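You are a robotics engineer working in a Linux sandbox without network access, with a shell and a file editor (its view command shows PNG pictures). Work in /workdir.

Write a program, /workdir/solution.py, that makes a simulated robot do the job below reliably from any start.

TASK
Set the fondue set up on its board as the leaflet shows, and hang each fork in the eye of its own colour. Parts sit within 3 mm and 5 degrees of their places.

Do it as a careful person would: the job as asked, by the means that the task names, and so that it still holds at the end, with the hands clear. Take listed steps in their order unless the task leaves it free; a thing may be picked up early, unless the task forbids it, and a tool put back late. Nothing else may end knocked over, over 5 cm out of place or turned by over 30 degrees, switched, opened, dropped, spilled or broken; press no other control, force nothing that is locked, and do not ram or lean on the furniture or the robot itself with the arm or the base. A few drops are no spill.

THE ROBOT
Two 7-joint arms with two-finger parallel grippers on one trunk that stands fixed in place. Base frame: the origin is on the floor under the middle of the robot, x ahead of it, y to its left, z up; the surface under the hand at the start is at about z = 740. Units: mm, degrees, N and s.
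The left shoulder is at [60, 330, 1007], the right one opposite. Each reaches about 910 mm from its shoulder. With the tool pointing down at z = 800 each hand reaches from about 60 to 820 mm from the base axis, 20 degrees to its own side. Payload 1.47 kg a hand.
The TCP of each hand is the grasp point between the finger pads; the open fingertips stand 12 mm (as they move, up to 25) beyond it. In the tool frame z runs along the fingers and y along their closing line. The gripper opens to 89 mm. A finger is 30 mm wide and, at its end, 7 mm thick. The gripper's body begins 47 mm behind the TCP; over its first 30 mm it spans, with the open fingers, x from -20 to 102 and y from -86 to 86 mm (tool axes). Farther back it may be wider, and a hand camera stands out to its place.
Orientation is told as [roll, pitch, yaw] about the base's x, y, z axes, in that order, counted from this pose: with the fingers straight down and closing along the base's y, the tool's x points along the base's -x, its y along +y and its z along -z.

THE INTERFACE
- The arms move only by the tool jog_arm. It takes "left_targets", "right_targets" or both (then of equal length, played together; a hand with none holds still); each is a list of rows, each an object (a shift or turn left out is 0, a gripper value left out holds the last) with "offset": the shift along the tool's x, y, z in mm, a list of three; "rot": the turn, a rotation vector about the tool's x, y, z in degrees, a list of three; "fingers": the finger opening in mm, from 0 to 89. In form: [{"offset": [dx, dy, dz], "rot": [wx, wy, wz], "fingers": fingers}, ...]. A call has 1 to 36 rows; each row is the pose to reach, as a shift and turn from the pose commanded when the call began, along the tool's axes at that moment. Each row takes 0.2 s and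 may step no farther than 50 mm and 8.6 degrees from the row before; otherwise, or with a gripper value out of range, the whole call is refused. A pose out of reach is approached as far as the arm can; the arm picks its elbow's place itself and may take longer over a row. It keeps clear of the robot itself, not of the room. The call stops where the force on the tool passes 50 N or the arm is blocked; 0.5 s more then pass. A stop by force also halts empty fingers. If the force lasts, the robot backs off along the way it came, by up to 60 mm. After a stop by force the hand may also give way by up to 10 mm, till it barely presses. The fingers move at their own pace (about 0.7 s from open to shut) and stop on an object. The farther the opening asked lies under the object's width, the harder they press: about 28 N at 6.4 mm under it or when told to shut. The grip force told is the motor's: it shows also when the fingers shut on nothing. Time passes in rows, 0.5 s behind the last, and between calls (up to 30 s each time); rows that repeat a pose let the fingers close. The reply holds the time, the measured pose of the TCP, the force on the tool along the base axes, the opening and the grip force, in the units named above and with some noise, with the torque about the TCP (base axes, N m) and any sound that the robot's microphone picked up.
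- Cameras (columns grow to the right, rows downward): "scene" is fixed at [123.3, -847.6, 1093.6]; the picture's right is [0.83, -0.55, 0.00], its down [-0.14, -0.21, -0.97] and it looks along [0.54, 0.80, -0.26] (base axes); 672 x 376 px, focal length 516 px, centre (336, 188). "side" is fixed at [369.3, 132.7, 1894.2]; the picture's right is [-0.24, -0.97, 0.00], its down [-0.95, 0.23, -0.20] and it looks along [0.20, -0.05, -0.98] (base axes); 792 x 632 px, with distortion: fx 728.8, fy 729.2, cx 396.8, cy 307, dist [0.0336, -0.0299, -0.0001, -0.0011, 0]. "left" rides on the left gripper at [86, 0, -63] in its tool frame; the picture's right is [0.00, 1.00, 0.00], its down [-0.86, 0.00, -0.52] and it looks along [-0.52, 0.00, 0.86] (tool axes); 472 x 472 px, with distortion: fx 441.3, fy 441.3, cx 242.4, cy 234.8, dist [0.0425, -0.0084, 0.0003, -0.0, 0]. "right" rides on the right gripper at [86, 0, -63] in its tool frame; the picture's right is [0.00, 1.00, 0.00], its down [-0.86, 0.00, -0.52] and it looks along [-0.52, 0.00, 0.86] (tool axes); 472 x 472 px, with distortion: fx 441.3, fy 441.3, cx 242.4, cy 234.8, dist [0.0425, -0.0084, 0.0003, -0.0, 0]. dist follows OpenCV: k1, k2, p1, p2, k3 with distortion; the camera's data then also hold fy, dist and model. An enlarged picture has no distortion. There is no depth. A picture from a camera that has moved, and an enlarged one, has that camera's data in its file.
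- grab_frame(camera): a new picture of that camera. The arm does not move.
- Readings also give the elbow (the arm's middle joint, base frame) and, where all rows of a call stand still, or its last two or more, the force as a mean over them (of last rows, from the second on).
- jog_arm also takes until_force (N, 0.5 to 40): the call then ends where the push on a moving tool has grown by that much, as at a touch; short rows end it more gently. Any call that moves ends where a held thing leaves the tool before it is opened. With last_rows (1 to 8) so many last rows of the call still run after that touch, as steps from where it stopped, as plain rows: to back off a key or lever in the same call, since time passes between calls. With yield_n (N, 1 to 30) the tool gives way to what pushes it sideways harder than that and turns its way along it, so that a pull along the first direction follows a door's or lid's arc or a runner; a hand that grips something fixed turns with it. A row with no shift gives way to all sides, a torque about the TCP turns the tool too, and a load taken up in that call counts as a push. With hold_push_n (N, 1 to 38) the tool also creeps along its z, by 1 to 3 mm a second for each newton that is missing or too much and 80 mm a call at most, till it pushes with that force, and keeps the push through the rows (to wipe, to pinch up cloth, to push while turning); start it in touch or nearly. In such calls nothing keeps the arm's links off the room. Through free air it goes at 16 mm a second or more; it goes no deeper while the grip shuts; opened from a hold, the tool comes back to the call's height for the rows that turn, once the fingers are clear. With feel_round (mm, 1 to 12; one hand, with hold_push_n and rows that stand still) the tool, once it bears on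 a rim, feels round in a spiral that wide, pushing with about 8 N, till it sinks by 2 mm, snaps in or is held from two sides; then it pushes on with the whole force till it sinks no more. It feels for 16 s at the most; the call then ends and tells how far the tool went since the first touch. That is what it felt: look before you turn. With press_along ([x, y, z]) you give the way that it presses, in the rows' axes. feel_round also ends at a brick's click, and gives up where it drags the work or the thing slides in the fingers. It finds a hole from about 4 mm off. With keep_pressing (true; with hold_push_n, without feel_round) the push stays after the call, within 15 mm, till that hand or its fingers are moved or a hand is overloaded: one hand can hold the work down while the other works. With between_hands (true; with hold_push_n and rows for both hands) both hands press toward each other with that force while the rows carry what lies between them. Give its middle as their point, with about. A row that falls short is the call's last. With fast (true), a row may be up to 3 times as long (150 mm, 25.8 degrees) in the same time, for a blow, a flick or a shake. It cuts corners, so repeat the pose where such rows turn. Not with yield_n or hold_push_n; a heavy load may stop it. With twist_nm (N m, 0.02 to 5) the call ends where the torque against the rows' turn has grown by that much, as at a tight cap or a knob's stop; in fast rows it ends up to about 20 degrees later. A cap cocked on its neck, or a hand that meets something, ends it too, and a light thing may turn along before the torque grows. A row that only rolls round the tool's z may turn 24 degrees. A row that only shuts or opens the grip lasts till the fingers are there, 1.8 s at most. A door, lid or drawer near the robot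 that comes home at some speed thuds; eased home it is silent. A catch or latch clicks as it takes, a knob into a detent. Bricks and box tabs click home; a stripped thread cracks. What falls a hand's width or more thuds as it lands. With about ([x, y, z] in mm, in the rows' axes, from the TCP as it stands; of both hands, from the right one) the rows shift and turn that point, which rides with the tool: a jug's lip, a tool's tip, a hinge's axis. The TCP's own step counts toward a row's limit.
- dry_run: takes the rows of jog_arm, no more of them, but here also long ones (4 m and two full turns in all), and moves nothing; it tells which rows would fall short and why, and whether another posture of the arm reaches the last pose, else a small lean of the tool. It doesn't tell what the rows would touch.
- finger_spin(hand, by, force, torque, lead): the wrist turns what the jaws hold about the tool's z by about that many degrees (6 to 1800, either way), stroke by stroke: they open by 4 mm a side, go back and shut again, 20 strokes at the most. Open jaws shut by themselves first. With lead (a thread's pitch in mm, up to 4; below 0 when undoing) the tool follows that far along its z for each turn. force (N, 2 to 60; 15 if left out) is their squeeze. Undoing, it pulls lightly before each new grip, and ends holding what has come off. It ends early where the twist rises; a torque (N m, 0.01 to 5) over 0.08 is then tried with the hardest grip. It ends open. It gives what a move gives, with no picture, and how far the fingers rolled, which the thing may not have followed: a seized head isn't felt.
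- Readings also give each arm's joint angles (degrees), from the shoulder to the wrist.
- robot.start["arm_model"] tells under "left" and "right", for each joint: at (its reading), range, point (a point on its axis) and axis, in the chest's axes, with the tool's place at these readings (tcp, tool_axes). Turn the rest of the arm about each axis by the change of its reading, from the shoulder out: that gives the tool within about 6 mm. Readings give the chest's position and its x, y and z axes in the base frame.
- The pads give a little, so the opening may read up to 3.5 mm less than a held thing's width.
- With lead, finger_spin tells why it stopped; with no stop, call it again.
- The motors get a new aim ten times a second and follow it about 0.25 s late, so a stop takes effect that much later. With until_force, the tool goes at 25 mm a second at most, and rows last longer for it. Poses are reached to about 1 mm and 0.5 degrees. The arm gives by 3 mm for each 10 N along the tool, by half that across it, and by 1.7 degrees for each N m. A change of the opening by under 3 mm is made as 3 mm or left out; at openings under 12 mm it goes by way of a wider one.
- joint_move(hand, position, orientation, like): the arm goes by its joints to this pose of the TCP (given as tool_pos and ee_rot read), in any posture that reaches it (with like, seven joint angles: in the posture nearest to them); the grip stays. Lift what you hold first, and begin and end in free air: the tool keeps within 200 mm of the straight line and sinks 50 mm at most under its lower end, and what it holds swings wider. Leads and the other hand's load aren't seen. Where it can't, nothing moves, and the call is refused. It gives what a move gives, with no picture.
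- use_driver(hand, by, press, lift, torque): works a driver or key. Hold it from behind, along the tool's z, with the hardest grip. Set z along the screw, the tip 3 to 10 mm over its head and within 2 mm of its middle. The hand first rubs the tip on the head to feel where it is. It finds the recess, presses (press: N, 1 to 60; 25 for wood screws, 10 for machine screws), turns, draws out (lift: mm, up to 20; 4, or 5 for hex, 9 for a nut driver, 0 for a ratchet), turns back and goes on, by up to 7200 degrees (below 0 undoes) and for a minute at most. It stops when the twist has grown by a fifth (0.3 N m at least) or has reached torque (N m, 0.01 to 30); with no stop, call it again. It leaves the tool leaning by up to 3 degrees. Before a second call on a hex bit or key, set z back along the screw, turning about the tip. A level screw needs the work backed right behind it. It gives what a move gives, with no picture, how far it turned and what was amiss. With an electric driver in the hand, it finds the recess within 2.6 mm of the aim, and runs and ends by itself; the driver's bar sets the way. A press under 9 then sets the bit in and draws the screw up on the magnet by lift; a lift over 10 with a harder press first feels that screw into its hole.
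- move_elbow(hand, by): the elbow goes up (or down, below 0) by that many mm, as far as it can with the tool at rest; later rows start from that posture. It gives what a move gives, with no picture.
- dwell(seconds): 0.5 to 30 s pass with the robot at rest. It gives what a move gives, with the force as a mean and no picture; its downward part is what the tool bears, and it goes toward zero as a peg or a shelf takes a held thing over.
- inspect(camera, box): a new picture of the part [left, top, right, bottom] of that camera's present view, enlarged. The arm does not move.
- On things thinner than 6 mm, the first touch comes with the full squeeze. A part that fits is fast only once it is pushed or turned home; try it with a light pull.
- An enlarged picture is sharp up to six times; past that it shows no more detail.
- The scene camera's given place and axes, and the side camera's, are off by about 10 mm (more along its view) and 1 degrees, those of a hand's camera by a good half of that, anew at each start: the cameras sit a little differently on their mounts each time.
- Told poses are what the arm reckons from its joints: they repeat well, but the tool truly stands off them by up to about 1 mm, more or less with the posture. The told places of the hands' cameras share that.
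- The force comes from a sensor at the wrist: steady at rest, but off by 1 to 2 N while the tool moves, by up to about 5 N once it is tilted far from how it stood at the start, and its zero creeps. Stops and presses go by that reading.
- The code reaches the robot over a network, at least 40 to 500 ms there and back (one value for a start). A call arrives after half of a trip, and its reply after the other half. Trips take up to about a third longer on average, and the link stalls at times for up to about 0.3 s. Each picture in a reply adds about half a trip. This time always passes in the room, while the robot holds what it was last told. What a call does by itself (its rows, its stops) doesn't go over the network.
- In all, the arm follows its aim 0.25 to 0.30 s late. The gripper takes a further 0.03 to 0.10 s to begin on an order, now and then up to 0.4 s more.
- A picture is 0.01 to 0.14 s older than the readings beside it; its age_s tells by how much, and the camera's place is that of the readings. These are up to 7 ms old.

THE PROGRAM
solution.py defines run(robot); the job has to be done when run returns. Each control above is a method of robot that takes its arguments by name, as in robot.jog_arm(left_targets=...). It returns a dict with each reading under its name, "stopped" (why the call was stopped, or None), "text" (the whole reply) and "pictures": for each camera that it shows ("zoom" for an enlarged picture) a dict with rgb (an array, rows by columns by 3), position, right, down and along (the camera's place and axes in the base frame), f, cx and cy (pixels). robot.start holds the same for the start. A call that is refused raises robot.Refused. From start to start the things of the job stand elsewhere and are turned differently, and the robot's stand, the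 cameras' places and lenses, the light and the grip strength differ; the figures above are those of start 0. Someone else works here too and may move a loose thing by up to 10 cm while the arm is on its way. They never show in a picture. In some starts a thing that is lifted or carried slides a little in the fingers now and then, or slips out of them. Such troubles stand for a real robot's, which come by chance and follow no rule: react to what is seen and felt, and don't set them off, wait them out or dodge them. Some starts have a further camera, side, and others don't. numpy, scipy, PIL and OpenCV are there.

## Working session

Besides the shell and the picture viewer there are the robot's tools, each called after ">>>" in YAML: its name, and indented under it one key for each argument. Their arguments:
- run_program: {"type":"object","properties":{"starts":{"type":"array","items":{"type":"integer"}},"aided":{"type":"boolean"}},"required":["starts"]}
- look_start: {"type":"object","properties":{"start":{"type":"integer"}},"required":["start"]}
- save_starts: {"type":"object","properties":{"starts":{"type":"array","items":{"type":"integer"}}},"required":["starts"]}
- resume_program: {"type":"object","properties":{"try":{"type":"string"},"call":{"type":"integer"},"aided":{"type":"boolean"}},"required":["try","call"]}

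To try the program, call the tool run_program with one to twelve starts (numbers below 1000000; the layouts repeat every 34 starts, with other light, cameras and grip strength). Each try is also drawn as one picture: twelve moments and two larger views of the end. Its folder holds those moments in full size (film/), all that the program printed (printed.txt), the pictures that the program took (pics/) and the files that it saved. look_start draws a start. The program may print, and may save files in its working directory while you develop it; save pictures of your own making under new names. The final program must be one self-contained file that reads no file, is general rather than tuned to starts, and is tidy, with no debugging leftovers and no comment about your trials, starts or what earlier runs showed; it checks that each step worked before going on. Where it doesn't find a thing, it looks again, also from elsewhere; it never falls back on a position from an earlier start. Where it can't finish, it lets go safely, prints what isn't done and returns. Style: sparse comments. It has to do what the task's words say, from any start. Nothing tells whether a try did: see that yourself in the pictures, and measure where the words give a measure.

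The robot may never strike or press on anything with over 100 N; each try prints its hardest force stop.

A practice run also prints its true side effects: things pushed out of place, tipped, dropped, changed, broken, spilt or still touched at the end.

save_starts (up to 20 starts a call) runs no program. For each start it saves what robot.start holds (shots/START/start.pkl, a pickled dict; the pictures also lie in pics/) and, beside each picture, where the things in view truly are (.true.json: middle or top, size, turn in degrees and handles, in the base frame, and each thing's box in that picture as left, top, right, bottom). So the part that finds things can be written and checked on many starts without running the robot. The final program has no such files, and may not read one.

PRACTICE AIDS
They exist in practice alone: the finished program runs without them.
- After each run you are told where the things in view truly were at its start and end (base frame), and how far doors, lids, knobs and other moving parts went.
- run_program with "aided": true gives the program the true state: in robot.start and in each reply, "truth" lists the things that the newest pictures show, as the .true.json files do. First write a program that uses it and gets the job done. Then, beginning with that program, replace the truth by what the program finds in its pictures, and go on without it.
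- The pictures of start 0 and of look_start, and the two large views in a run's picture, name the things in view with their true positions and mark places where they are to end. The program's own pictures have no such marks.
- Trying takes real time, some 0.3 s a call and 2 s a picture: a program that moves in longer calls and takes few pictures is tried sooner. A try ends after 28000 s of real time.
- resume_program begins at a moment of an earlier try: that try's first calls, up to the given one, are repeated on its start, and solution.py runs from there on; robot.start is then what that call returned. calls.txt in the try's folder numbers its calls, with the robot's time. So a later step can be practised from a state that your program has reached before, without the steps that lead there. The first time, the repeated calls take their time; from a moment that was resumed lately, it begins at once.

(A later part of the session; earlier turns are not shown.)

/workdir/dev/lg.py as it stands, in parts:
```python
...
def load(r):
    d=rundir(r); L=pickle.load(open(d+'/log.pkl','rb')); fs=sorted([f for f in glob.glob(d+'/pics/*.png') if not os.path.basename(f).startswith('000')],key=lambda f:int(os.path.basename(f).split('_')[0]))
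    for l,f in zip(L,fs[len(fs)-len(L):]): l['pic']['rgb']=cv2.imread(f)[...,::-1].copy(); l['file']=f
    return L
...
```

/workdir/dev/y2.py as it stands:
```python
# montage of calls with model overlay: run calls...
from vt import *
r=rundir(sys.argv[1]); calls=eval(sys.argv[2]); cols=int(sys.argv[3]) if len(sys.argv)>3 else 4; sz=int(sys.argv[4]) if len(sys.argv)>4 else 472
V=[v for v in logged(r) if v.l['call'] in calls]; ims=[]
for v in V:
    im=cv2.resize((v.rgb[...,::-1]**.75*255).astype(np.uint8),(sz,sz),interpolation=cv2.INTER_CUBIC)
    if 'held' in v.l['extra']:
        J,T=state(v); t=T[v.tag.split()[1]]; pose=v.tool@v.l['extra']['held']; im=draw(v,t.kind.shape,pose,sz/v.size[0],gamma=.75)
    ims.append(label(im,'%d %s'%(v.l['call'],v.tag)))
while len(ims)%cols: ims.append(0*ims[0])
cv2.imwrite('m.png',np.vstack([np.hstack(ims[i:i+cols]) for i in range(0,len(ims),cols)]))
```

>>> run_program:
  starts: [79,80,81,82,83,84]
  aided: true

```text
start 79: the program ran to its end; ended at 806 s after 462 calls; force stops 0; side effects: none; picture: runs/025_start79/film.png
truly, at the start (base frame, mm): fondue board middle [628.0, -60.0, 812.0], turned -89.0 degrees; stove leg middle [722.0, -296.0, 785.0], turned -101.0 degrees; stove leg middle [715.0, -336.0, 785.0], turned -101.0 degrees; stove leg middle [707.0, -375.0, 785.0], turned -101.0 degrees; burner bowl middle [458.0, -14.0, 753.0], turned -163.0 degrees; fuel tin middle [490.0, -103.0, 756.0], turned 72.0 degrees; burner cover middle [394.0, -172.0, 747.0], turned 74.0 degrees; burner snuffer middle [684.0, -521.0, 752.0], turned -49.0 degrees; stove ring middle [440.0, 201.0, 756.0], turned -95.0 degrees; fondue pot middle [675.0, 440.0, 775.0], turned -96.0 degrees; splash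 guard middle [648.0, 203.0, 753.0], turned 98.0 degrees; red fondue fork middle [467.0, -376.0, 761.0], turned -105.0 degrees; yellow fondue fork middle [494.0, -278.0, 761.0], turned -105.0 degrees; green fondue fork middle [450.0, -442.0, 761.0], turned -105.0 degrees; blue fondue fork middle [476.0, -344.0, 761.0], turned -105.0 degrees; white fondue fork middle [485.0, -311.0, 761.0], turned -105.0 degrees
truly, at the end (base frame, mm): fondue board middle [628.0, -60.0, 812.0], turned -89.0 degrees; stove leg middle [596.0, -52.0, 800.0], turned -106.0 degrees; stove leg middle [594.0, 55.0, 800.0], turned -64.0 degrees; stove leg middle [688.0, 4.0, 800.0], turned -99.0 degrees; burner bowl middle [626.0, 2.0, 773.0], turned -152.0 degrees; fuel tin middle [627.0, 2.0, 780.0], turned 88.0 degrees; burner cover middle [626.0, 2.0, 793.0], turned 101.0 degrees; burner snuffer middle [627.0, 3.0, 806.0], turned -2.0 degrees; stove ring middle [636.0, 3.0, 834.0], turned -89.0 degrees; fondue pot middle [595.0, 0.0, 864.0], turned -88.0 degrees; splash guard middle [627.0, 1.0, 901.0], turned 80.0 degrees; red fondue fork middle [630.0, -195.0, 862.0], turned 88.0 degrees; yellow fondue fork middle [662.0, -176.0, 862.0], turned 119.0 degrees; green fondue fork middle [661.0, -140.0, 862.0], turned 122.0 degrees; blue fondue fork middle [630.0, -123.0, 862.0], turned 95.0 degrees; white fondue fork middle [598.0, -142.0, 862.0], turned 110.0 degrees
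solution.py:515: RuntimeWarning: divide by zero encountered in divide
  share = np.minimum(radius / length(across), 1)[:, None]
[419]    [stopped] left the tool moved [ 88. -16. 171.] gap 0.0
[419]   SETBACK look purple_fork in transfer: slip 
[433]   found purple fork loose rel [ 229.5 -114.5 -144.6] lean 76.4 yaw 73.8  
The fondue set is up.
rss 488 time 806

start 80: the program ran to its end; ended at 1305 s after 763 calls; force stops 0; side effects: none; picture: runs/025_start80/film.png
truly, at the start (base frame, mm): fondue board middle [660.0, 50.0, 812.0], turned -90.0 degrees; stove leg middle [703.0, -191.0, 785.0], turned -88.0 degrees; stove leg middle [704.0, -231.0, 785.0], turned -88.0 degrees; stove leg middle [705.0, -271.0, 785.0], turned -88.0 degrees; burner bowl middle [494.0, 113.0, 753.0], turned 41.0 degrees; fuel tin middle [482.0, 14.0, 756.0], turned -123.0 degrees; burner cover middle [513.0, -89.0, 747.0], turned -169.0 degrees; burner snuffer middle [866.0, -232.0, 752.0], turned 147.0 degrees; stove ring middle [492.0, 298.0, 756.0], turned -77.0 degrees; fondue pot middle [561.0, 507.0, 775.0], turned 123.0 degrees; splash guard middle [669.0, 314.0, 753.0], turned -90.0 degrees; red fondue fork middle [479.0, -296.0, 761.0], turned -92.0 degrees; yellow fondue fork middle [483.0, -194.0, 761.0], turned -92.0 degrees; green fondue fork middle [477.0, -364.0, 761.0], turned -92.0 degrees; blue fondue fork middle [481.0, -262.0, 761.0], turned -92.0 degrees; white fondue fork middle [482.0, -228.0, 761.0], turned -92.0 degrees
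truly, at the end (base frame, mm): fondue board middle [661.0, 50.0, 812.0], turned -90.0 degrees; stove leg middle [723.0, 112.0, 800.0], turned -67.0 degrees; stove leg middle [629.0, 165.0, 800.0], turned -56.0 degrees; stove leg middle [630.0, 57.0, 800.0], turned -92.0 degrees; burner bowl middle [662.0, 111.0, 773.0], turned 84.0 degrees; fuel tin middle [662.0, 111.0, 780.0], turned -106.0 degrees; burner cover middle [662.0, 112.0, 793.0], turned -146.0 degrees; burner snuffer middle [661.0, 112.0, 806.0], turned 177.0 degrees; stove ring middle [671.0, 112.0, 834.0], turned -90.0 degrees; fondue pot middle [629.0, 110.0, 865.0], turned -89.0 degrees; splash guard middle [661.0, 112.0, 902.0], turned -108.0 degrees; red fondue fork middle [662.0, -86.0, 862.0], turned 97.0 degrees; yellow fondue fork middle [695.0, -67.0, 862.0], turned 129.0 degrees; green fondue fork middle [693.0, -31.0, 862.0], turned 131.0 degrees; blue fondue fork middle [601.0, -126.0, 746.0], turned -105.0 degrees; white fondue fork middle [631.0, -32.0, 862.0], turned 132.0 degrees
n take it to its place 
[473]   found blue fork loose rel [ 131.2   -6.6 -173.5] lean 90.0 yaw -110.6 err[108.  -34.4   0.5] 
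[473]   SETBACK find blue_fork in transfer: no hand can take it to its place 
[488]   found blue fork loose rel [ 132.3   -7.  -172.1] lean 87.5 yaw -111.2 err[107.6 -35.5   1.9] 
[488]   SETBACK find blue_fork in transfer: no hand can take it to its place 
[503]   found blue fork loose rel [ 131.4   -7.  -173.5] lean 90.0 yaw -110.7 err[107.7 -34.6   0.5] 
[503]   SETBACK find blue_fork in transfer: no hand can take it to its place 
[518]   found blue fork loose rel [ 130.8   -6.5 -173.5] lean 90.0 yaw -110.5 err[108.2 -34.    0.5] 
[518]   SETBACK find blue_fork in transfer: no hand can take it to its place 
[533]   found blue fork loose rel [ 131.    -6.7 -173.5] lean 90.0 yaw -110.2 err[107.9 -34.2   0.5] 
[533]   SETBACK find blue_fork in transfer: no hand can take it to its place 
[548]   found blue fork loose rel [ 130.9   -6.7 -173.5] lean 90.0 yaw -110.5 err[107.9 -34.1   0.5] 
[548]   SETBACK find blue_fork in transfer: no hand can take it to its place 
[563]   found blue fork loose rel [ 131.3   -6.7 -173.5] lean 90.0 yaw -110.7 err[107.9 -34.4   0.5] 
[563]   SETBACK find blue_fork in transfer: no hand can take it to its place 
[577]   found blue fork loose rel [ 131.2   -6.8 -173.5] lean 90.0 yaw -110.3 err[107.9 -34.3   0.5] 
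[577]   SETBACK find blue_fork in transfer: no hand can take it to its place 
[592]   found blue fork loose rel [ 131.    -6.5 -173.5] lean 90.0 yaw -110.5 err[108.2 -34.2   0.5] 
[592]   SETBACK find blue_fork in transfer: no hand can take it to its place 
[607]   found blue fork loose rel [ 131.3   -6.8 -173.5] lean 90.0 yaw -110.6 err[107.8 -34.4   0.5] 
[607]   SETBACK find blue_fork in transfer: no hand can take it to its place 
[622]   found blue fork loose rel [ 131.    -6.7 -173.5] lean 90.0 yaw -110.5 err[107.9 -34.2   0.5] 
[622]   SETBACK find blue_fork in transfer: no hand can take it to its place 
The blue fork is not in place: no hand can take it to its place
[691]    [stopped] left the tool moved [ 97. 134. 241.] gap 0.0
[691]   SETBACK look purple_fork in transfer: slip 
[706]   found purple fork loose rel [ 100.7  -59.4 -173.5] lean 90.0 yaw 8.1  
[719]    [stopped] left the tool moved [  56. -209.   35.] gap 0.0
[719]   SETBACK look purple_fork in set_down: slip 
[733]   found purple fork loose rel [ 323.2  -16.3 -173.5] lean 90.0 yaw 90.0  
Not done: blue fork
rss 505 time 1305

start 81: the program ran to its end; ended at 6552 s after 3232 calls; force stops 1, the hardest at 50 N; side effects: fo snuffer is still touched; picture: runs/025_start81/film.png
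truly, at the start (base frame, mm): fondue board middle [660.0, -50.0, 812.0], turned -90.0 degrees; stove leg middle [757.0, -279.0, 785.0], turned -100.0 degrees; stove leg middle [750.0, -318.0, 785.0], turned -100.0 degrees; stove leg middle [742.0, -357.0, 785.0], turned -100.0 degrees; burner bowl middle [464.0, 79.0, 753.0], turned -122.0 degrees; fuel tin middle [528.0, -197.0, 756.0], turned 92.0 degrees; burner cover middle [435.0, -153.0, 747.0], turned 155.0 degrees; burner snuffer middle [605.0, -509.0, 752.0], turned -169.0 degrees; stove ring middle [529.0, 233.0, 756.0], turned -90.0 degrees; fondue pot middle [833.0, 451.0, 775.0], turned 155.0 degrees; splash guard middle [711.0, 204.0, 753.0], turned -91.0 degrees; red fondue fork middle [578.0, -366.0, 761.0], turned -85.0 degrees; yellow fondue fork middle [569.0, -265.0, 761.0], turned -85.0 degrees; green fondue fork middle [583.0, -434.0, 761.0], turned -85.0 degrees; blue fondue fork middle [575.0, -332.0, 761.0], turned -85.0 degrees; white fondue fork middle [572.0, -299.0, 761.0], turned -85.0 degrees
truly, at the end (base frame, mm): fondue board middle [660.0, -50.0, 812.0], turned -90.0 degrees; stove leg middle [757.0, -279.0, 785.0], turned -100.0 degrees; stove leg middle [750.0, -318.0, 785.0], turned -100.0 degrees; stove leg middle [742.0, -357.0, 785.0], turned -100.0 degrees; burner bowl middle [661.0, 11.0, 773.0], turned -118.0 degrees; fuel tin middle [662.0, 11.0, 780.0], turned 112.0 degrees; burner cover middle [662.0, 12.0, 793.0], turned 177.0 degrees; burner snuffer middle [20.0, -166.0, 58.0], turned 174.0 degrees; stove ring middle [529.0, 233.0, 756.0], turned -90.0 degrees; fondue pot middle [833.0, 451.0, 775.0], turned 155.0 degrees; splash guard middle [711.0, 204.0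, 753.0], turned -91.0 degrees; red fondue fork middle [578.0, -366.0, 761.0], turned -85.0 degrees; yellow fondue fork middle [570.0, -270.0, 761.0], turned -76.0 degrees; green fondue fork middle [583.0, -434.0, 761.0], turned -85.0 degrees; blue fondue fork middle [575.0, -332.0, 761.0], turned -85.0 degrees; white fondue fork middle [572.0, -299.0, 761.0], turned -85.0 degrees
solution.py:515: RuntimeWarning: divide by zero encountered in divide
  share = np.minimum(radius / length(across), 1)[:, None]
[128]    [stopped] left the tool moved [ 48. 439. 180.] gap 0.0
[128]   SETBACK look snuffer in transfer: slip 
[379]   SETBACK find snuffer in find: it is not to be seen 0.77/0.90 0.87/0.67 0.78/1.00 0.56/0.98 0.25/1.00 0.26/1.00
[459]    [stopped] stopped (left hand): the force on the tool passed its limit at 50 N (the re moved [-270.  -53.  301.] gap 88.8
[459]   SETBACK examine snuffer in examine: stopped (left hand): the force on the tool pa 
[707]   SETBACK find snuffer in find: it is not to be seen 0.75/0.91 0.88/0.67 0.79/1.00 0.92/1.00 0.30/1.00 0.26/1.00
[953]   SETBACK find snuffer in find: it is not to be seen 0.78/0.91 0.88/0.67 0.76/1.00 0.48/0.96 0.27/1.00 0.25/1.00
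[1169]   SETBACK find snuffer in find: it is not to be seen 0.76/0.91 0.86/0.67 0.79/1.00 0.92/1.00 0.27/1.00 0.25/1.00
[1414]   SETBACK find snuffer in find: it is not to be seen 0.79/0.89 0.88/0.67 0.77/1.00 0.52/0.93 0.28/1.00 0.28/1.00
[1646]   found snuffer loose rel [388.   96.3 -30. ] lean 180.0 yaw 90.0 err[ 721.9 -217.6  731. ] 
[1646]   SETBACK find snuffer in transfer: no hand can take it to its place 
[1918]   SETBACK find snuffer in find: it is not to be seen 0.77/0.91 0.88/0.67 0.79/1.00 0.93/1.00 0.22/1.00 0.29/1.00
[2213]   SETBACK find snuffer in find: it is not to be seen 0.77/0.89 0.87/0.67 0.78/1.00 0.90/1.00 0.26/1.00 0.27/1.00
[2472]   SETBACK find snuffer in find: it is not to be seen 0.79/0.89 0.89/0.67 0.78/1.00 0.56/0.95 0.29/0.98 0.30/1.00
[2720]   SETBACK find snuffer in find: it is not to be seen 0.76/0.91 0.87/0.67 0.80/1.00 0.93/1.00 0.27/1.00 0.25/1.00
[2971]   SETBACK find snuffer in find: it is not to be seen 0.77/0.92 0.89/0.67 0.80/1.00 0.92/1.00 0.30/1.00 0.23/1.00
[3229]   SETBACK find snuffer in find: it is not to be seen 0.76/0.88 0.87/0.67 0.76/1.00 0.53/0.96 0.24/1.00 0.27/1.00
The snuffer is not in place: it is not to be seen
Not done: snuffer, leg 1, leg 2, leg 3, stove ring, pot, splash guard, green fork, yellow fork, blue fork, red fork, white fork, purple fork
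rss 496 time 6552

start 82: the program ran to its end; ended at 925 s after 435 calls; force stops 0; side effects: none; picture: runs/025_start82/film.png
truly, at the start (base frame, mm): fondue board middle [635.0, 48.0, 812.0], turned -92.0 degrees; stove leg middle [702.0, -168.0, 785.0], turned -94.0 degrees; stove leg middle [700.0, -208.0, 785.0], turned -94.0 degrees; stove leg middle [697.0, -248.0, 785.0], turned -94.0 degrees; burner bowl middle [448.0, 98.0, 753.0], turned 0.0 degrees; fuel tin middle [452.0, -85.0, 756.0], turned 172.0 degrees; burner cover middle [435.0, -5.0, 747.0], turned 106.0 degrees; burner snuffer middle [830.0, -361.0, 752.0], turned -180.0 degrees; stove ring middle [446.0, 313.0, 756.0], turned -84.0 degrees; fondue pot middle [754.0, 519.0, 775.0], turned 75.0 degrees; splash guard middle [649.0, 297.0, 753.0], turned -92.0 degrees; red fondue fork middle [511.0, -264.0, 761.0], turned -66.0 degrees; yellow fondue fork middle [470.0, -171.0, 761.0], turned -66.0 degrees; green fondue fork middle [539.0, -326.0, 761.0], turned -66.0 degrees; blue fondue fork middle [497.0, -233.0, 761.0], turned -66.0 degrees; white fondue fork middle [484.0, -202.0, 761.0], turned -66.0 degrees
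truly, at the end (base frame, mm): fondue board middle [635.0, 48.0, 812.0], turned -92.0 degrees; stove leg middle [699.0, 108.0, 800.0], turned -134.0 degrees; stove leg middle [604.0, 58.0, 800.0], turned -129.0 degrees; stove leg middle [609.0, 165.0, 800.0], turned -90.0 degrees; burner bowl middle [637.0, 110.0, 773.0], turned 10.0 degrees; fuel tin middle [637.0, 110.0, 780.0], turned -162.0 degrees; burner cover middle [638.0, 110.0, 793.0], turned 127.0 degrees; burner snuffer middle [638.0, 110.0, 806.0], turned -140.0 degrees; stove ring middle [647.0, 110.0, 834.0], turned -92.0 degrees; fondue pot middle [606.0, 111.0, 865.0], turned -92.0 degrees; splash guard middle [637.0, 111.0, 901.0], turned -50.0 degrees; red fondue fork middle [630.0, -87.0, 862.0], turned 98.0 degrees; yellow fondue fork middle [663.0, -71.0, 862.0], turned 86.0 degrees; green fondue fork middle [663.0, -35.0, 862.0], turned 101.0 degrees; blue fondue fork middle [633.0, -16.0, 862.0], turned 44.0 degrees; white fondue fork middle [601.0, -33.0, 862.0], turned 56.0 degrees
solution.py:515: RuntimeWarning: divide by zero encountered in divide
  share = np.minimum(radius / length(across), 1)[:, None]
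The fondue set is up.
rss 477 time 925

start 83: the program ran to its end; ended at 814 s after 437 calls; force stops 0; side effects: none; picture: runs/025_start83/film.png
truly, at the start (base frame, mm): fondue board middle [715.0, -54.0, 812.0], turned -91.0 degrees; stove leg middle [762.0, -259.0, 785.0], turned -96.0 degrees; stove leg middle [757.0, -299.0, 785.0], turned -96.0 degrees; stove leg middle [753.0, -339.0, 785.0], turned -96.0 degrees; burner bowl middle [469.0, 19.0, 753.0], turned -21.0 degrees; fuel tin middle [571.0, -64.0, 756.0], turned -8.0 degrees; burner cover middle [543.0, -142.0, 747.0], turned 72.0 degrees; burner snuffer middle [671.0, -503.0, 752.0], turned 179.0 degrees; stove ring middle [518.0, 151.0, 756.0], turned -85.0 degrees; fondue pot middle [661.0, 451.0, 775.0], turned -56.0 degrees; splash guard middle [727.0, 231.0, 753.0], turned -73.0 degrees; red fondue fork middle [566.0, -366.0, 761.0], turned -72.0 degrees; yellow fondue fork middle [535.0, -268.0, 761.0], turned -72.0 degrees; green fondue fork middle [586.0, -430.0, 761.0], turned -72.0 degrees; blue fondue fork middle [555.0, -333.0, 761.0], turned -72.0 degrees; white fondue fork middle [545.0, -301.0, 761.0], turned -72.0 degrees
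truly, at the end (base frame, mm): fondue board middle [716.0, -54.0, 812.0], turned -91.0 degrees; stove leg middle [684.0, -45.0, 800.0], turned -137.0 degrees; stove leg middle [686.0, 62.0, 800.0], turned -67.0 degrees; stove leg middle [778.0, 7.0, 800.0], turned -71.0 degrees; burner bowl middle [718.0, 8.0, 773.0], turned -10.0 degrees; fuel tin middle [717.0, 7.0, 780.0], turned 3.0 degrees; burner cover middle [717.0, 8.0, 793.0], turned 90.0 degrees; burner snuffer middle [717.0, 9.0, 806.0], turned -138.0 degrees; stove ring middle [725.0, 8.0, 834.0], turned -91.0 degrees; fondue pot middle [683.0, 9.0, 864.0], turned -90.0 degrees; splash guard middle [717.0, 7.0, 902.0], turned -91.0 degrees; red fondue fork middle [714.0, -189.0, 862.0], turned 87.0 degrees; yellow fondue fork middle [744.0, -171.0, 862.0], turned 88.0 degrees; green fondue fork middle [746.0, -136.0, 862.0], turned 91.0 degrees; blue fondue fork middle [715.0, -117.0, 862.0], turned 93.0 degrees; white fondue fork middle [683.0, -134.0, 862.0], turned 92.0 degrees
solution.py:515: RuntimeWarning: divide by zero encountered in divide
  share = np.minimum(radius / length(across), 1)[:, None]
[224]   SETBACK look pot in pick: the fingers closed to 0 mm 
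[238]   found pot loose rel [ 132.6 -440.6  -90. ] lean 0.0 yaw 32.4 err[-0.1 -0.   0. ] 
The fondue set is up.
rss 490 time 814

start 84: the program ran to its end; ended at 2195 s after 1206 calls; force stops 0; side effects: none; picture: runs/025_start84/film.png
truly, at the start (base frame, mm): fondue board middle [642.0, -5.0, 812.0], turned -91.0 degrees; stove leg middle [681.0, -218.0, 785.0], turned -87.0 degrees; stove leg middle [683.0, -258.0, 785.0], turned -87.0 degrees; stove leg middle [686.0, -298.0, 785.0], turned -87.0 degrees; burner bowl middle [471.0, -138.0, 753.0], turned -21.0 degrees; fuel tin middle [358.0, -11.0, 756.0], turned -151.0 degrees; burner cover middle [442.0, 22.0, 747.0], turned 84.0 degrees; burner snuffer middle [662.0, -388.0, 752.0], turned 35.0 degrees; stove ring middle [467.0, 201.0, 756.0], turned -88.0 degrees; fondue pot middle [617.0, 474.0, 775.0], turned 66.0 degrees; splash guard middle [654.0, 239.0, 753.0], turned -91.0 degrees; red fondue fork middle [505.0, -338.0, 761.0], turned -95.0 degrees; yellow fondue fork middle [514.0, -237.0, 761.0], turned -95.0 degrees; green fondue fork middle [499.0, -406.0, 761.0], turned -95.0 degrees; blue fondue fork middle [508.0, -305.0, 761.0], turned -95.0 degrees; white fondue fork middle [511.0, -271.0, 761.0], turned -95.0 degrees
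truly, at the end (base frame, mm): fondue board middle [642.0, -5.0, 812.0], turned -91.0 degrees; stove leg middle [613.0, 111.0, 800.0], turned -86.0 degrees; stove leg middle [609.0, 4.0, 800.0], turned -125.0 degrees; stove leg middle [705.0, 56.0, 800.0], turned -89.0 degrees; burner bowl middle [643.0, 57.0, 773.0], turned 3.0 degrees; fuel tin middle [645.0, 56.0, 780.0], turned -127.0 degrees; burner cover middle [646.0, 56.0, 793.0], turned 97.0 degrees; burner snuffer middle [646.0, 57.0, 806.0], turned 71.0 degrees; stove ring middle [576.0, 26.0, 779.0], turned -133.0 degrees; fondue pot middle [617.0, 474.0, 775.0], turned 66.0 degrees; splash guard middle [654.0, 239.0, 753.0], turned -91.0 degrees; red fondue fork middle [505.0, -338.0, 761.0], turned -95.0 degrees; yellow fondue fork middle [514.0, -237.0, 761.0], turned -95.0 degrees; green fondue fork middle [499.0, -406.0, 761.0], turned -95.0 degrees; blue fondue fork middle [508.0, -305.0, 761.0], turned -95.0 degrees; white fondue fork middle [511.0, -271.0, 761.0], turned -95.0 degrees
solution.py:515: RuntimeWarning: divide by zero encountered in divide
  share = np.minimum(radius / length(across), 1)[:, None]
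[208]   SETBACK sight stove_ring in sight: the board has been moved 0.15/0.42 0.30/0.47 0.32/1.00
[229]   SETBACK examine stove_ring in examine: the board has been moved 0.47/1.00 0.33/1.00
[318]   SETBACK find stove_ring in find: it is not to be seen 0.15/0.77 0.16/0.71 0.48/0.74 0.25/0.73 0.01/0.71 0.17/0.66
[399]   SETBACK find stove_ring in find: it is not to be seen 0.13/0.77 0.16/0.72 0.48/0.75 0.36/0.55 0.01/0.73 0.20/0.58
[480]   SETBACK find stove_ring in find: it is not to be seen 0.11/0.73 0.13/0.72 0.47/0.75 0.34/0.55 0.15/0.62 0.20/0.61
[560]   SETBACK find stove_ring in find: it is not to be seen 0.14/0.75 0.12/0.76 0.49/0.74 0.36/0.54 0.18/0.60 0.21/0.60
[641]   SETBACK find stove_ring in find: it is not to be seen 0.14/0.77 0.13/0.72 0.46/0.77 0.34/0.56 0.11/0.64 0.20/0.61
[721]   SETBACK find stove_ring in find: it is not to be seen 0.14/0.77 0.13/0.72 0.48/0.74 0.34/0.53 0.17/0.66 0.04/0.71
[801]   SETBACK find stove_ring in find: it is not to be seen 0.13/0.79 0.13/0.75 0.48/0.76 0.24/0.62 0.19/0.60 0.02/0.74
[880]   SETBACK find stove_ring in find: it is not to be seen 
[961]   SETBACK find stove_ring in find: it is not to be seen 0.16/0.72 0.12/0.77 0.49/0.73 0.36/0.54 0.21/0.61 0.10/0.62
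[1042]   SETBACK find stove_ring in find: it is not to be seen 0.16/0.71 0.12/0.76 0.47/0.75 0.35/0.56 0.08/0.53 0.20/0.61
[1122]   SETBACK find stove_ring in find: it is not to be seen 0.16/0.70 0.14/0.77 0.46/0.76 0.34/0.56 0.06/0.69 0.20/0.61
[1203]   SETBACK find stove_ring in find: it is not to be seen 0.15/0.71 0.15/0.77 0.48/0.76 0.35/0.52 0.20/0.61 0.13/0.62
The stove ring is not in place: it is not to be seen
Not done: stove ring, pot, splash guard, green fork, yellow fork, blue fork, red fork, white fork, purple fork
rss 503 time 2195
```

```bash
cd /workdir && grep -h -A2 "witness" runs/025*/out.txt | cut -c1-220; echo; grep -n -A16 "stove ring" runs/025_start84/out.txt | head -40 | cut -c1-220; cd dev; python y2.py ../runs/025_start84 'range(195,232)' 4 400
```

```text
[238 427s]   witness moved [-2.  -0.4 -2.4  0.9 -0.5 -0.3] err rel board [ 0.3 -2.4  1.3] tilt 1/0.7 yaw 1.3 0.59/1.00
[240 434s]   lower -1.7 [0.2, -0.6, -2.2]
[249 450s]   examine pot 1 [597.   2. 878.] e0.93 p0.63 lean 0 err[0.1 0.8 1. ] 
--
[281 472s]   witness moved [-4.  -0.3 -1.1 -0.   0.1 -0.8] err rel board [ 0.9 -1.2  0.2] tilt 0/0.4 yaw 1.0 0.64/1.00
[283 478s]   lower -0.9 [-0.4, 0.4, -2.3]
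[293 497s]   examine pot 1 [632. 112. 878.] e0.95 p0.63 lean 0 err[ 1.7 -0.7  0. ] 
--
[240 511s]   witness moved [-1.  -0.2 -0.4  0.6  0.3 -0.9] err rel board [ 0.7 -0.7  0.2] tilt 0/0.6 yaw 0.8 0.64/1.00
[242 518s]   lower -0.8 [-0.5, -0.2, -1.6]
[260 542s]   examine pot 1 [607. 110. 878.] e0.94 p0.74 lean 0 err[-0.4 -1.6 -0. ] 
--
[258 473s]   witness moved [-2.6 -0.7  2.4 -0.2 -0.8  0.5] err rel board [ 0.4 -1.3 -0.5] tilt 1/1.4 yaw 0.5 0.64/1.00
[260 479s]   lower 0.6 [0.1, 0.3, -1.9]
[270 495s]   examine pot 1 [687.   8. 878.] e0.94 p0.66 lean 0 err[-0.1 -0.7  0. ] 

61:[194 371s] stove ring left tilt 0 margin 30
62-[200 384s]   confirm 0.63/0.90 err[ 0.5 -0.7  0. ]
63-[202 387s]   confirm 0.53/0.86 err[ 0.4 -0.3  0. ]
64-[205 393s]   picked gap 14.0 force 28.2
65-[208 399s]   SETBACK sight stove_ring in sight: the board has been moved 0.15/0.42 0.30/0.47 0.32/1.00
66-[215 411s] board found [ 641.2 -105.7  740. ] -91.0 err[ 0.9 -0.7 -0. ] 0.65/1.00
67-[229 436s]   SETBACK examine stove_ring in examine: the board has been moved 0.47/1.00 0.33/1.00
68-[234 444s] board found [ 641.2 -105.8  740. ] -91.0 err[ 1.  -0.8 -0. ] 0.67/1.00
69:[257 485s]   examine stove ring 1 [587.  19. 766.] None 
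70-[318 590s]   SETBACK find stove_ring in find: it is not to be seen 0.15/0.77 0.16/0.71 0.48/0.74 0.25/0.73 0.01/0.71 0.17/0.66
71:[354 654s]   examine stove ring 1 [587.  16. 766.] None 
72-[399 737s]   SETBACK find stove_ring in find: it is not to be seen 0.13/0.77 0.16/0.72 0.48/0.75 0.36/0.55 0.01/0.73 0.20/0.58
73:[435 803s]   examine stove ring 1 [587.  17. 766.] None 
74-[480 883s]   SETBACK find stove_ring in find: it is not to be seen 0.11/0.73 0.13/0.72 0.47/0.75 0.34/0.55 0.15/0.62 0.20/0.61
75:[503 926s]   examine stove ring 1 [587.  17. 766.] None 
76-[560 1028s]   SETBACK find stove_ring in find: it is not to be seen 0.14/0.75 0.12/0.76 0.49/0.74 0.36/0.54 0.18/0.60 0.21/0.60
77:[596 1095s]   examine stove ring 1 [587.  17. 766.] None 
78-[641 1177s]   SETBACK find stove_ring in find: it is not to be seen 0.14/0.77 0.13/0.72 0.46/0.77 0.34/0.56 0.11/0.64 0.20/0.61
79:[664 1222s]   examine stove ring 1 [587.  17. 766.] None 
80-[721 1325s]   SETBACK find stove_ring in find: it is not to be seen 0.14/0.77 0.13/0.72 0.48/0.74 0.34/0.53 0.17/0.66 0.04/0.71
81:[785 1438s]   examine stove ring 1 [587.  20. 766.] None 
82-[801 1469s]   SETBACK find stove_ring in find: it is not to be seen 0.13/0.79 0.13/0.75 0.48/0.76 0.24/0.62 0.19/0.60 0.02/0.74
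83:[880 1605s]   examine stove ring 1 [587.  18. 766.] None 
84-[880 1605s]   SETBACK find stove_ring in find: it is not to be seen 
85:[901 1647s]   examine stove ring 1 [588.  19. 766.] None 
86-[961 1754s]   SETBACK find stove_ring in find: it is not to be seen 0.16/0.72 0.12/0.77 0.49/0.73 0.36/0.54 0.21/0.61 0.10/0.62
87:[997 1816s]   examine stove ring 1 [588.  16. 766.] None 
88-[1042 1895s]   SETBACK find stove_ring in find: it is not to be seen 0.16/0.71 0.12/0.76 0.47/0.75 0.35/0.56 0.08/0.53 0.20/0.61
89:[1106 2008s]   examine stove ring 1 [587.  20. 766.] None 
90-[1122 2038s]   SETBACK find stove_ring in find: it is not to be seen 0.16/0.70 0.14/0.77 0.46/0.76 0.34/0.56 0.06/0.69 0.20/0.61
91:[1158 2103s]   examine stove ring 1 [587.  16. 766.] None 
92-[1203 2186s]   SETBACK find stove_ring in find: it is not to be seen 0.15/0.71 0.15/0.77 0.48/0.76 0.35/0.52 0.20/0.61 0.13/0.62
```

View /workdir/dev/m.png

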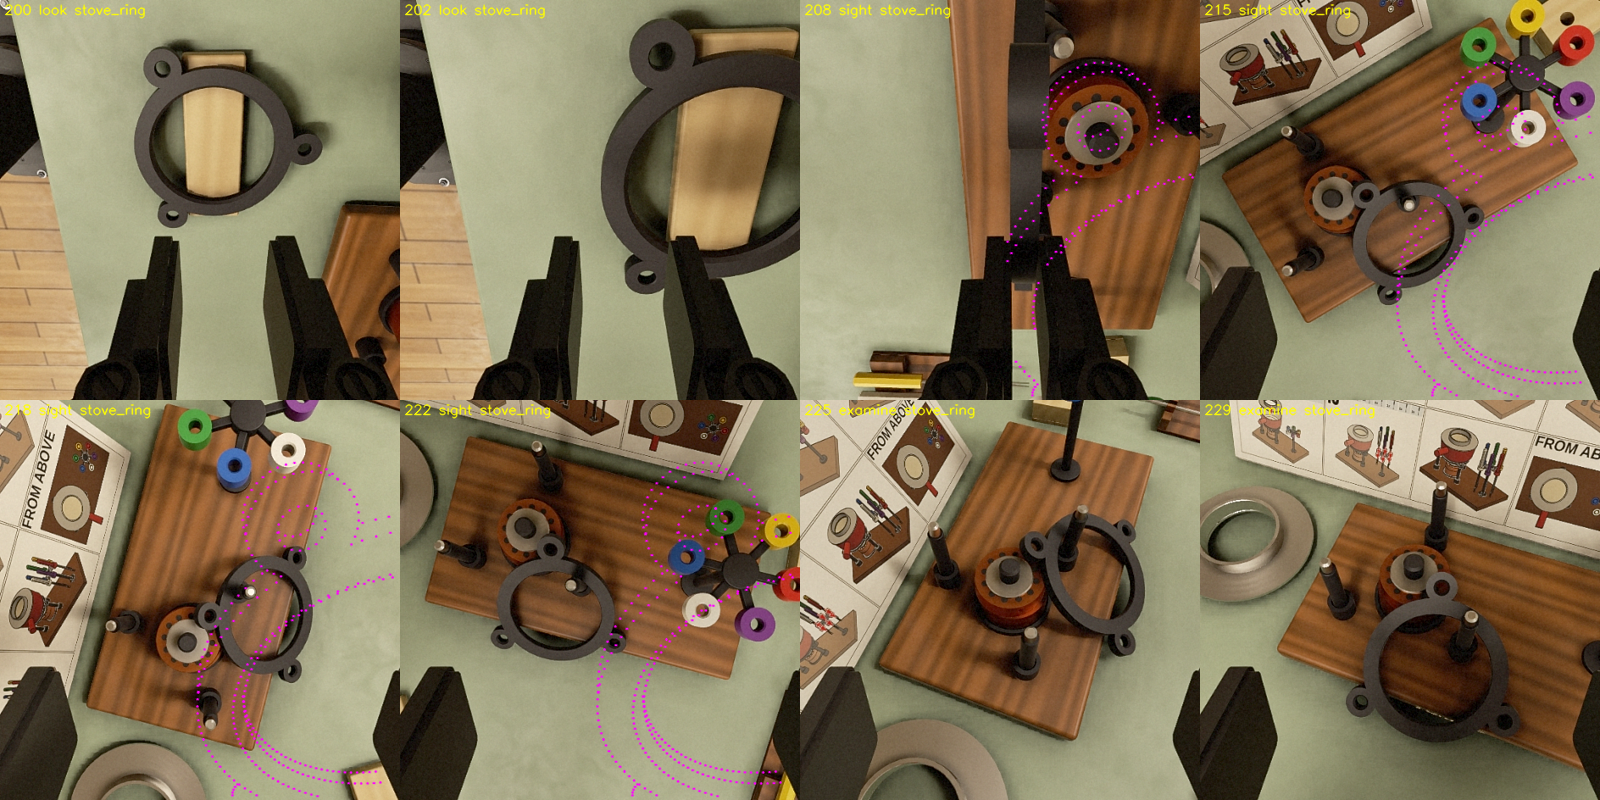

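```bash
cd /workdir && sed -n 203,214p runs/025_start84/calls.txt | cut -c1-260; cd dev; python - <<'E'
from vt import *
for l in load('../runs/025_start84'):
    if l['call'] in (202,208,215): 
        print(l['call'],{k:v for k,v in l['read'].items() if k.startswith('left') and 'joint' not in k},[t for t in l['truth'] if 'ring' in t['name']], l['extra'].get('grip'))
E
cd ..; grep -n -A12 "^.*snuffer" runs/025_start81/out.txt | head -40 | cut -c1-200; sed -n 452,462p runs/025_start81/calls.txt | cut -c1-330;  grep -n -A14 "blue fork" runs/025_start80/out.txt | head -30 | cut -c1-200
```

```text
203 388.5 s jog_arm
204 391.7 s jog_arm
205 392.9 s jog_arm
206 398.0 s jog_arm
207 399.0 s jog_arm
208 399.1 s grab_frame
209 401.8 s jog_arm
210 402.9 s jog_arm
211 405.1 s jog_arm
212 408.4 s joint_move
213 409.9 s jog_arm
214 411.2 s jog_arm
202 {'left_tool_pos': [411.5, 198.2, 837.7], 'left_ee_rot': [0.1, -0.2, -87.6], 'left_contact_force': [-0.1, 0.0, -0.1], 'left_moment': [-0.01, -0.02, -0.01], 'left_finger_gap': 26.5, 'left_finger_force': 0.0, 'left_elbow': [81.9, 319.9, 1304.0], 'left_mean force': [-0.14, -0.09, -0.22]} [{'name': 'stove ring', 'centre': [467.0, 201.0, 756.0], 'size': [130.0, 127.0, 8.0], 'yaw': -88.0, 'tilt': 0, 'foot_top_z': [752.0, 760.0]}] [[  0.5    0.87   0.   -40.01]
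 [  0.87  -0.5   -0.    23.1 ]
 [  0.     0.    -1.    15.73]
 [  0.     0.     0.     1.  ]]
208 {'left_tool_pos': [597.8, 57.5, 937.3], 'left_ee_rot': [-0.1, 0.0, -91.3], 'left_contact_force': [-0.6, 0.0, -2.7], 'left_moment': [-0.05, -0.08, 0.01], 'left_finger_gap': 8.1, 'left_finger_force': 27.9, 'left_elbow': [226.0, 255.9, 1243.1], 'left_mean force': [-0.64, -0.08, -2.6]} [{'name': 'stove ring', 'centre': [601.0, 85.0, 855.0], 'size': [130.0, 127.0, 8.0], 'yaw': -90.0, 'tilt': 87, 'foot_top_z': [769.0, 942.0]}] None
215 {'left_tool_pos': [574.8, 20.2, 1029.3], 'left_ee_rot': [0.1, 33.1, 149.0], 'left_contact_force': [-0.4, -0.2, -0.2], 'left_moment': [0.01, -0.08, 0.02], 'left_finger_gap': 88.3, 'left_finger_force': 0.2, 'left_elbow': [118.0, 297.0, 1297.1], 'left_mean force': [-0.27, -0.24, -0.36]} [{'name': 'stove ring', 'centre': [576.0, 26.0, 779.0], 'size': [130.0, 127.0, 8.0], 'yaw': -133.0, 'tilt': 150, 'foot_top_z': [730.0, 827.0]}] None
29:[115 248s] snuffer right tilt 12 margin 30
30-[121 259s]   confirm 0.82/0.88 err[-1.   0.3  0. ]
31-[123 261s]   confirm 0.79/0.90 err[-1.2  0.6  0. ]
32-[126 268s]   picked gap 15.8 force 27.8
33-[128 277s]    [stopped] left the tool moved [ 48. 439. 180.] gap 0.0
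34-[128 277s]    [sound] ['heard: thud']
35:[128 277s]   SETBACK look snuffer in transfer: slip 
36-[129 278s]    [sound] ['heard: thud']
37:[138 294s]   examine snuffer 1 [659.  11. 805.] None 
38:[155 328s]   examine snuffer 3 [ 685. -214.  773.] None 
39:[169 355s]   examine snuffer 1 [ 726. -372.  753.] None 
40:[192 394s]   examine snuffer 8 [ 639. -217.  773.] None 
41:[204 418s]   examine snuffer 3 [ 762. -374.  753.] None 
42:[234 472s]   examine snuffer 4 [ 723. -143.  773.] None 
43:[253 514s]   examine snuffer 1 [ 370. -763.  753.] None 
44:[263 532s]   examine snuffer 2 [ 760. -344.  753.] None 
45:[274 553s]   examine snuffer 1 [712. -86. 773.] None 
46:[286 575s]   examine snuffer 7 [ 742. -183.  773.] None 
47:[297 600s]   examine snuffer 2 [521. 263. 773.] None 
48:[308 622s]   examine snuffer 1 [915. 402. 753.] None 
49:[316 640s]   examine snuffer 1 [915. 433. 753.] None 
50:[324 659s]   examine snuffer 1 [898. 538. 753.] None 
51:[335 681s]   examine snuffer 1 [625. -27. 805.] None 
52:[354 720s]   examine snuffer 1 [717. 711. 753.] None 
53:[365 742s]   examine snuffer 1 [898. 818. 773.] None 
54:[376 766s]   examine snuffer 2 [907. 473. 753.] None 
55:[379 774s]   SETBACK find snuffer in find: it is not to be seen 0.77/0.90 0.87/0.67 0.78/1.00 0.56/0.98 0.25/1.00 0.26/1.00
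56:[390 797s]   examine snuffer 1 [367. -32. 753.] None 
57:[403 824s]   examine snuffer 2 [ 726. -387.  753.] None 
58:[420 857s]   examine snuffer 4 [ 754. -376.  753.] None 
59:[450 912s]   examine snuffer 2 [ 723. -146.  773.] None 
60-[459 928s]    [stopped] stopped (left hand): the force on the tool passed its limit at 50 N (the re moved [-270.  -53.  301.] gap 88.8
61:[459 928s]   SETBACK examine snuffer in examine: stopped (left hand): the force on the tool pa 
62:[470 947s]   examine snuffer 3 [ 732. -163.  773.] None 
63:[488 975s]   examine snuffer 6 [ 630. -223.  773.] None 
64:[500 999s]   examine snuffer 3 [ 726. -387.  753.] None 
65:[517 1037s]   examine snuffer 3 [ 746. -380.  773.] None 
66:[528 1061s]   examine snuffer 1 [ 530. -288.  773.] None 
67:[542 1090s]   examine snuffer 2 [ 680. -225.  753.] None 
68:[559 1130s]   examine snuffer 1 [ 719. -812.  753.] None 
452 947.7 s grab_frame
453 951.4 s joint_move
454 953.0 s joint_move
455 955.2 s jog_arm
456 955.6 s grab_frame
457 957.9 s joint_move
458 960.6 s joint_move
459 962.6 s joint_move
460 965.6 s joint_move
461 968.0 s jog_arm
462 970.5 s jog_arm
118:[390 649s] blue fork right tilt 38 margin 25
119-[395 659s]   confirm 0.75/1.00 err[-0.3  0.7  0. ]
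120-[397 661s]   confirm 0.70/1.00 err[0.6 0.2 0. ]
121-[400 666s]   picked gap 12.8 force 27.6
122-[410 677s]    [stopped] left the tool moved [128. 212. 321.] gap 0.0
123-[410 677s]    [sound] ['heard: thud']
124-[410 677s]   SETBACK look blue_fork in transfer: slip 
125:[425 697s]   examine blue fork 3 [ 621. -136.  761.] e0.65 p1.00 lean 90 err[101.1 -35.7  15. ] 
126:[425 697s]   found blue fork loose rel [ 132.6  -13.5 -159. ] lean 90.0 yaw -111.2 err[101.1 -35.7  15. ] 
127:[425 697s] blue fork right tilt 30 margin 4
128-[434 714s]   confirm 0.64/1.00 err[105.9 -33.8  15. ]
129-[436 716s]   confirm 0.58/1.00 err[105.1 -33.4  15. ]
130-[439 721s]   SETBACK look blue_fork in pick: the fingers closed to 0 mm 
131:[458 754s]   examine blue fork 6 [ 656. -148.  747.] e0.82 p1.00 lean 90 err[107.9 -34.5   0.5] 
132:[458 754s]   found blue fork loose rel [ 131.4   -6.7 -173.5] lean 90.0 yaw -110.6 err[107.9 -34.5   0.5] 
133-[458 754s]   SETBACK find blue_fork in transfer: no hand can take it to its place 
134:[473 781s]   examine blue fork 6 [ 654. -144.  746.] e0.81 p1.00 lean 90 err[108.  -34.4   0.5] 
135:[473 781s]   found blue fork loose rel [ 131.2   -6.6 -173.5] lean 90.0 yaw -110.6 err[108.  -34.4   0.5] 
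136-[473 781s]   SETBACK find blue_fork in transfer: no hand can take it to its place 
137:[488 808s]   examine blue fork 6 [ 654. -144.  746.] e0.83 p1.00 lean 88 err[107.6 -35.5   1.9] 
138:[488 808s]   found blue fork loose rel [ 132.3   -7.  -172.1] lean 87.5 yaw -111.2 err[107.6 -35.5   1.9] 
139-[488 808s]   SETBACK find blue_fork in transfer: no hand can take it to its place 
140:[503 836s]   examine blue fork 6 [ 654. -144.  746.] e0.81 p1.00 lean 90 err[107.7 -34.6   0.5] 
141:[503 836s]   found blue fork loose rel [ 131.4   -7.  -173.5] lean 90.0 yaw -110.7 err[107.7 -34.6   0.5] 
142-[503 836s]   SETBACK find blue_fork in transfer: no hand can take it to its place 
143:[518 864s]   examine blue fork 6 [ 654. -144.  746.] e0.81 p1.00 lean 90 err[108.2 -34.    0.5] 
144:[518 864s]   found blue fork loose rel [ 130.8   -6.5 -173.5] lean 90.0 yaw -110.5 err[108.2 -34.    0.5] 
145-[518 864s]   SETBACK find blue_fork in transfer: no hand can take it to its place 
146:[533 893s]   examine blue fork 6 [ 654. -144.  746.] e0.82 p1.00 lean 90 err[107.9 -34.2   0.5] 
147:[533 893s]   found blue fork loose rel [ 131.    -6.7 -173.5] lean 90.0 yaw -110.2 err[107.9 -34.2   0.5] 
```

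View /workdir/runs/025_start81/film.png

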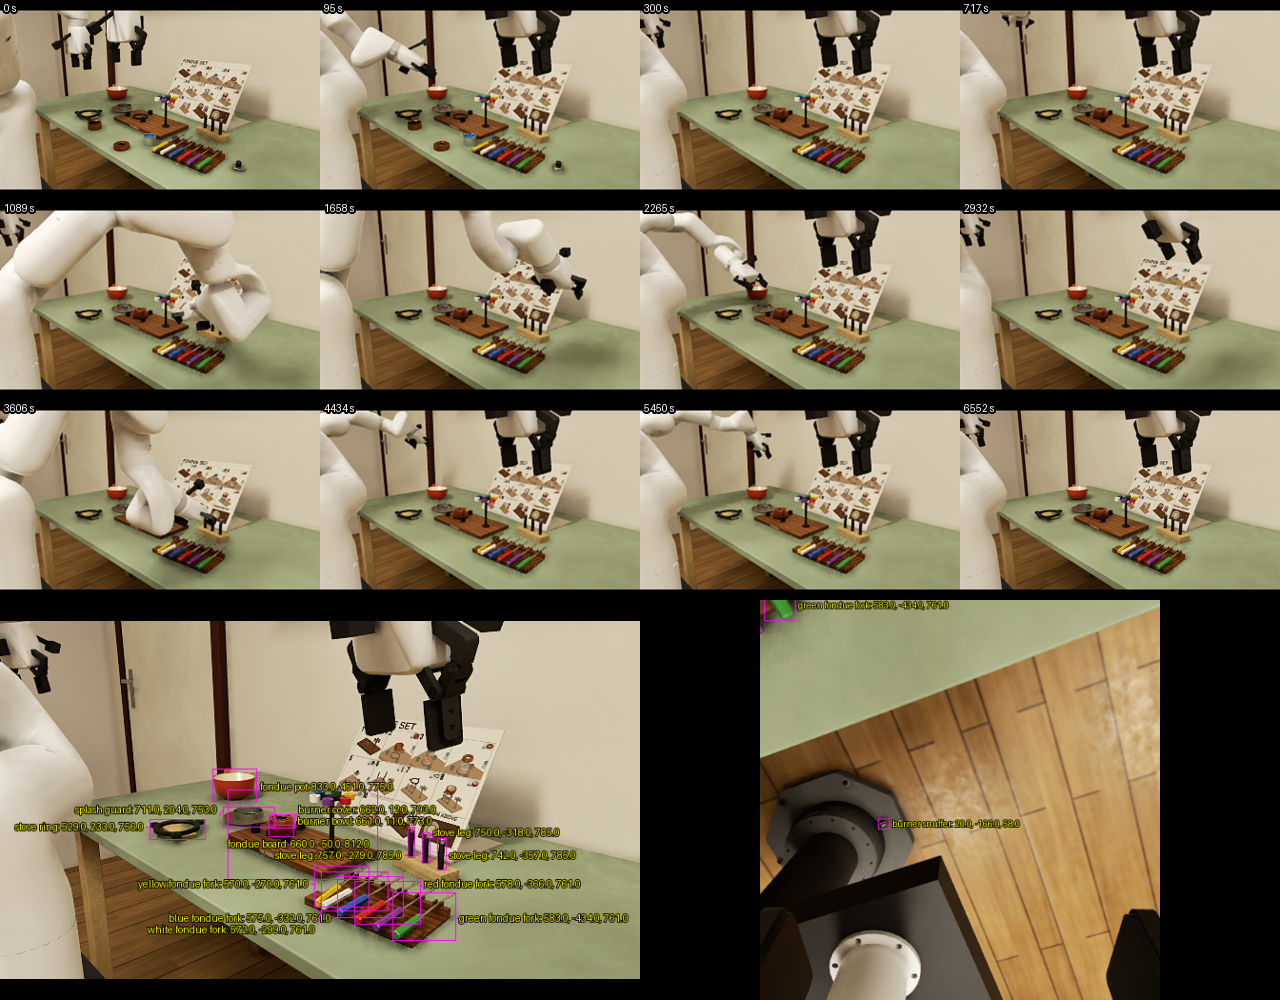

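```bash
cd /workdir/dev; python y2.py ../runs/025_start80 '[421,425,434,436,454,458]' 3 472; cp m.png m1.png; python - <<'E'
from vt import *
for l in load('../runs/025_start81'):
    if 448<l['call']<468: 
        r=l['read']; print(l['call'],l['tag'],l['hand'],r['left_tool_pos'],r['left_ee_rot'],r['left_joint angles'],r['left_elbow'],'R',r['right_tool_pos'])
E
sed -n 436,452p ../runs/025_start81/calls.txt; head -3 ../runs/025_start81/calls.txt; grep -n "50 N" -B1 -A1 ../runs/025_start81/printed.txt | cut -c1-400
```

```text
450 examine snuffer left [602.8, -165.8, 870.0] [0.3, 57.9, -170.4] [-80.1, -93.6, 93.3, 81.3, 53.8, 38.4, 48.4] [61.1, 33.2, 985.0] R [330.2, -560.0, 1079.9]
463 find snuffer left [593.1, -59.9, 959.3] [0.0, 33.0, 143.9] [43.3, 18.5, -7.4, 108.6, 5.5, 20.2, -3.7] [168.1, 238.0, 1268.1] R [330.2, -560.0, 1079.8]
467 examine snuffer left [713.4, -43.4, 869.4] [0.3, 57.9, 99.1] [6.2, 52.1, 20.6, 75.1, 58.1, 42.3, -106.4] [318.0, 282.9, 1148.0] R [330.2, -560.1, 1079.8]
436 916.2 s joint_move
437 918.2 s joint_move
438 921.5 s jog_arm
439 923.6 s joint_move
440 925.5 s joint_move
441 927.6 s joint_move
442 930.3 s jog_arm
443 933.4 s joint_move
444 934.9 s jog_arm
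445 935.4 s grab_frame
446 939.5 s joint_move
447 942.0 s joint_move
448 943.5 s jog_arm
449 943.8 s grab_frame
450 945.9 s joint_move
451 947.3 s jog_arm
452 947.7 s grab_frame
1 3.2 s joint_move
2 6.8 s joint_move
3 8.3 s jog_arm
5-[379]   SETBACK find snuffer in find: it is not to be seen 0.77/0.90 0.87/0.67 0.78/1.00 0.56/0.98 0.25/1.00 0.26/1.00
6:[459]    [stopped] stopped (left hand): the force on the tool passed its limit at 50 N (the re moved [-270.  -53.  301.] gap 88.8
7-[459]   SETBACK examine snuffer in examine: stopped (left hand): the force on the tool pa 
```

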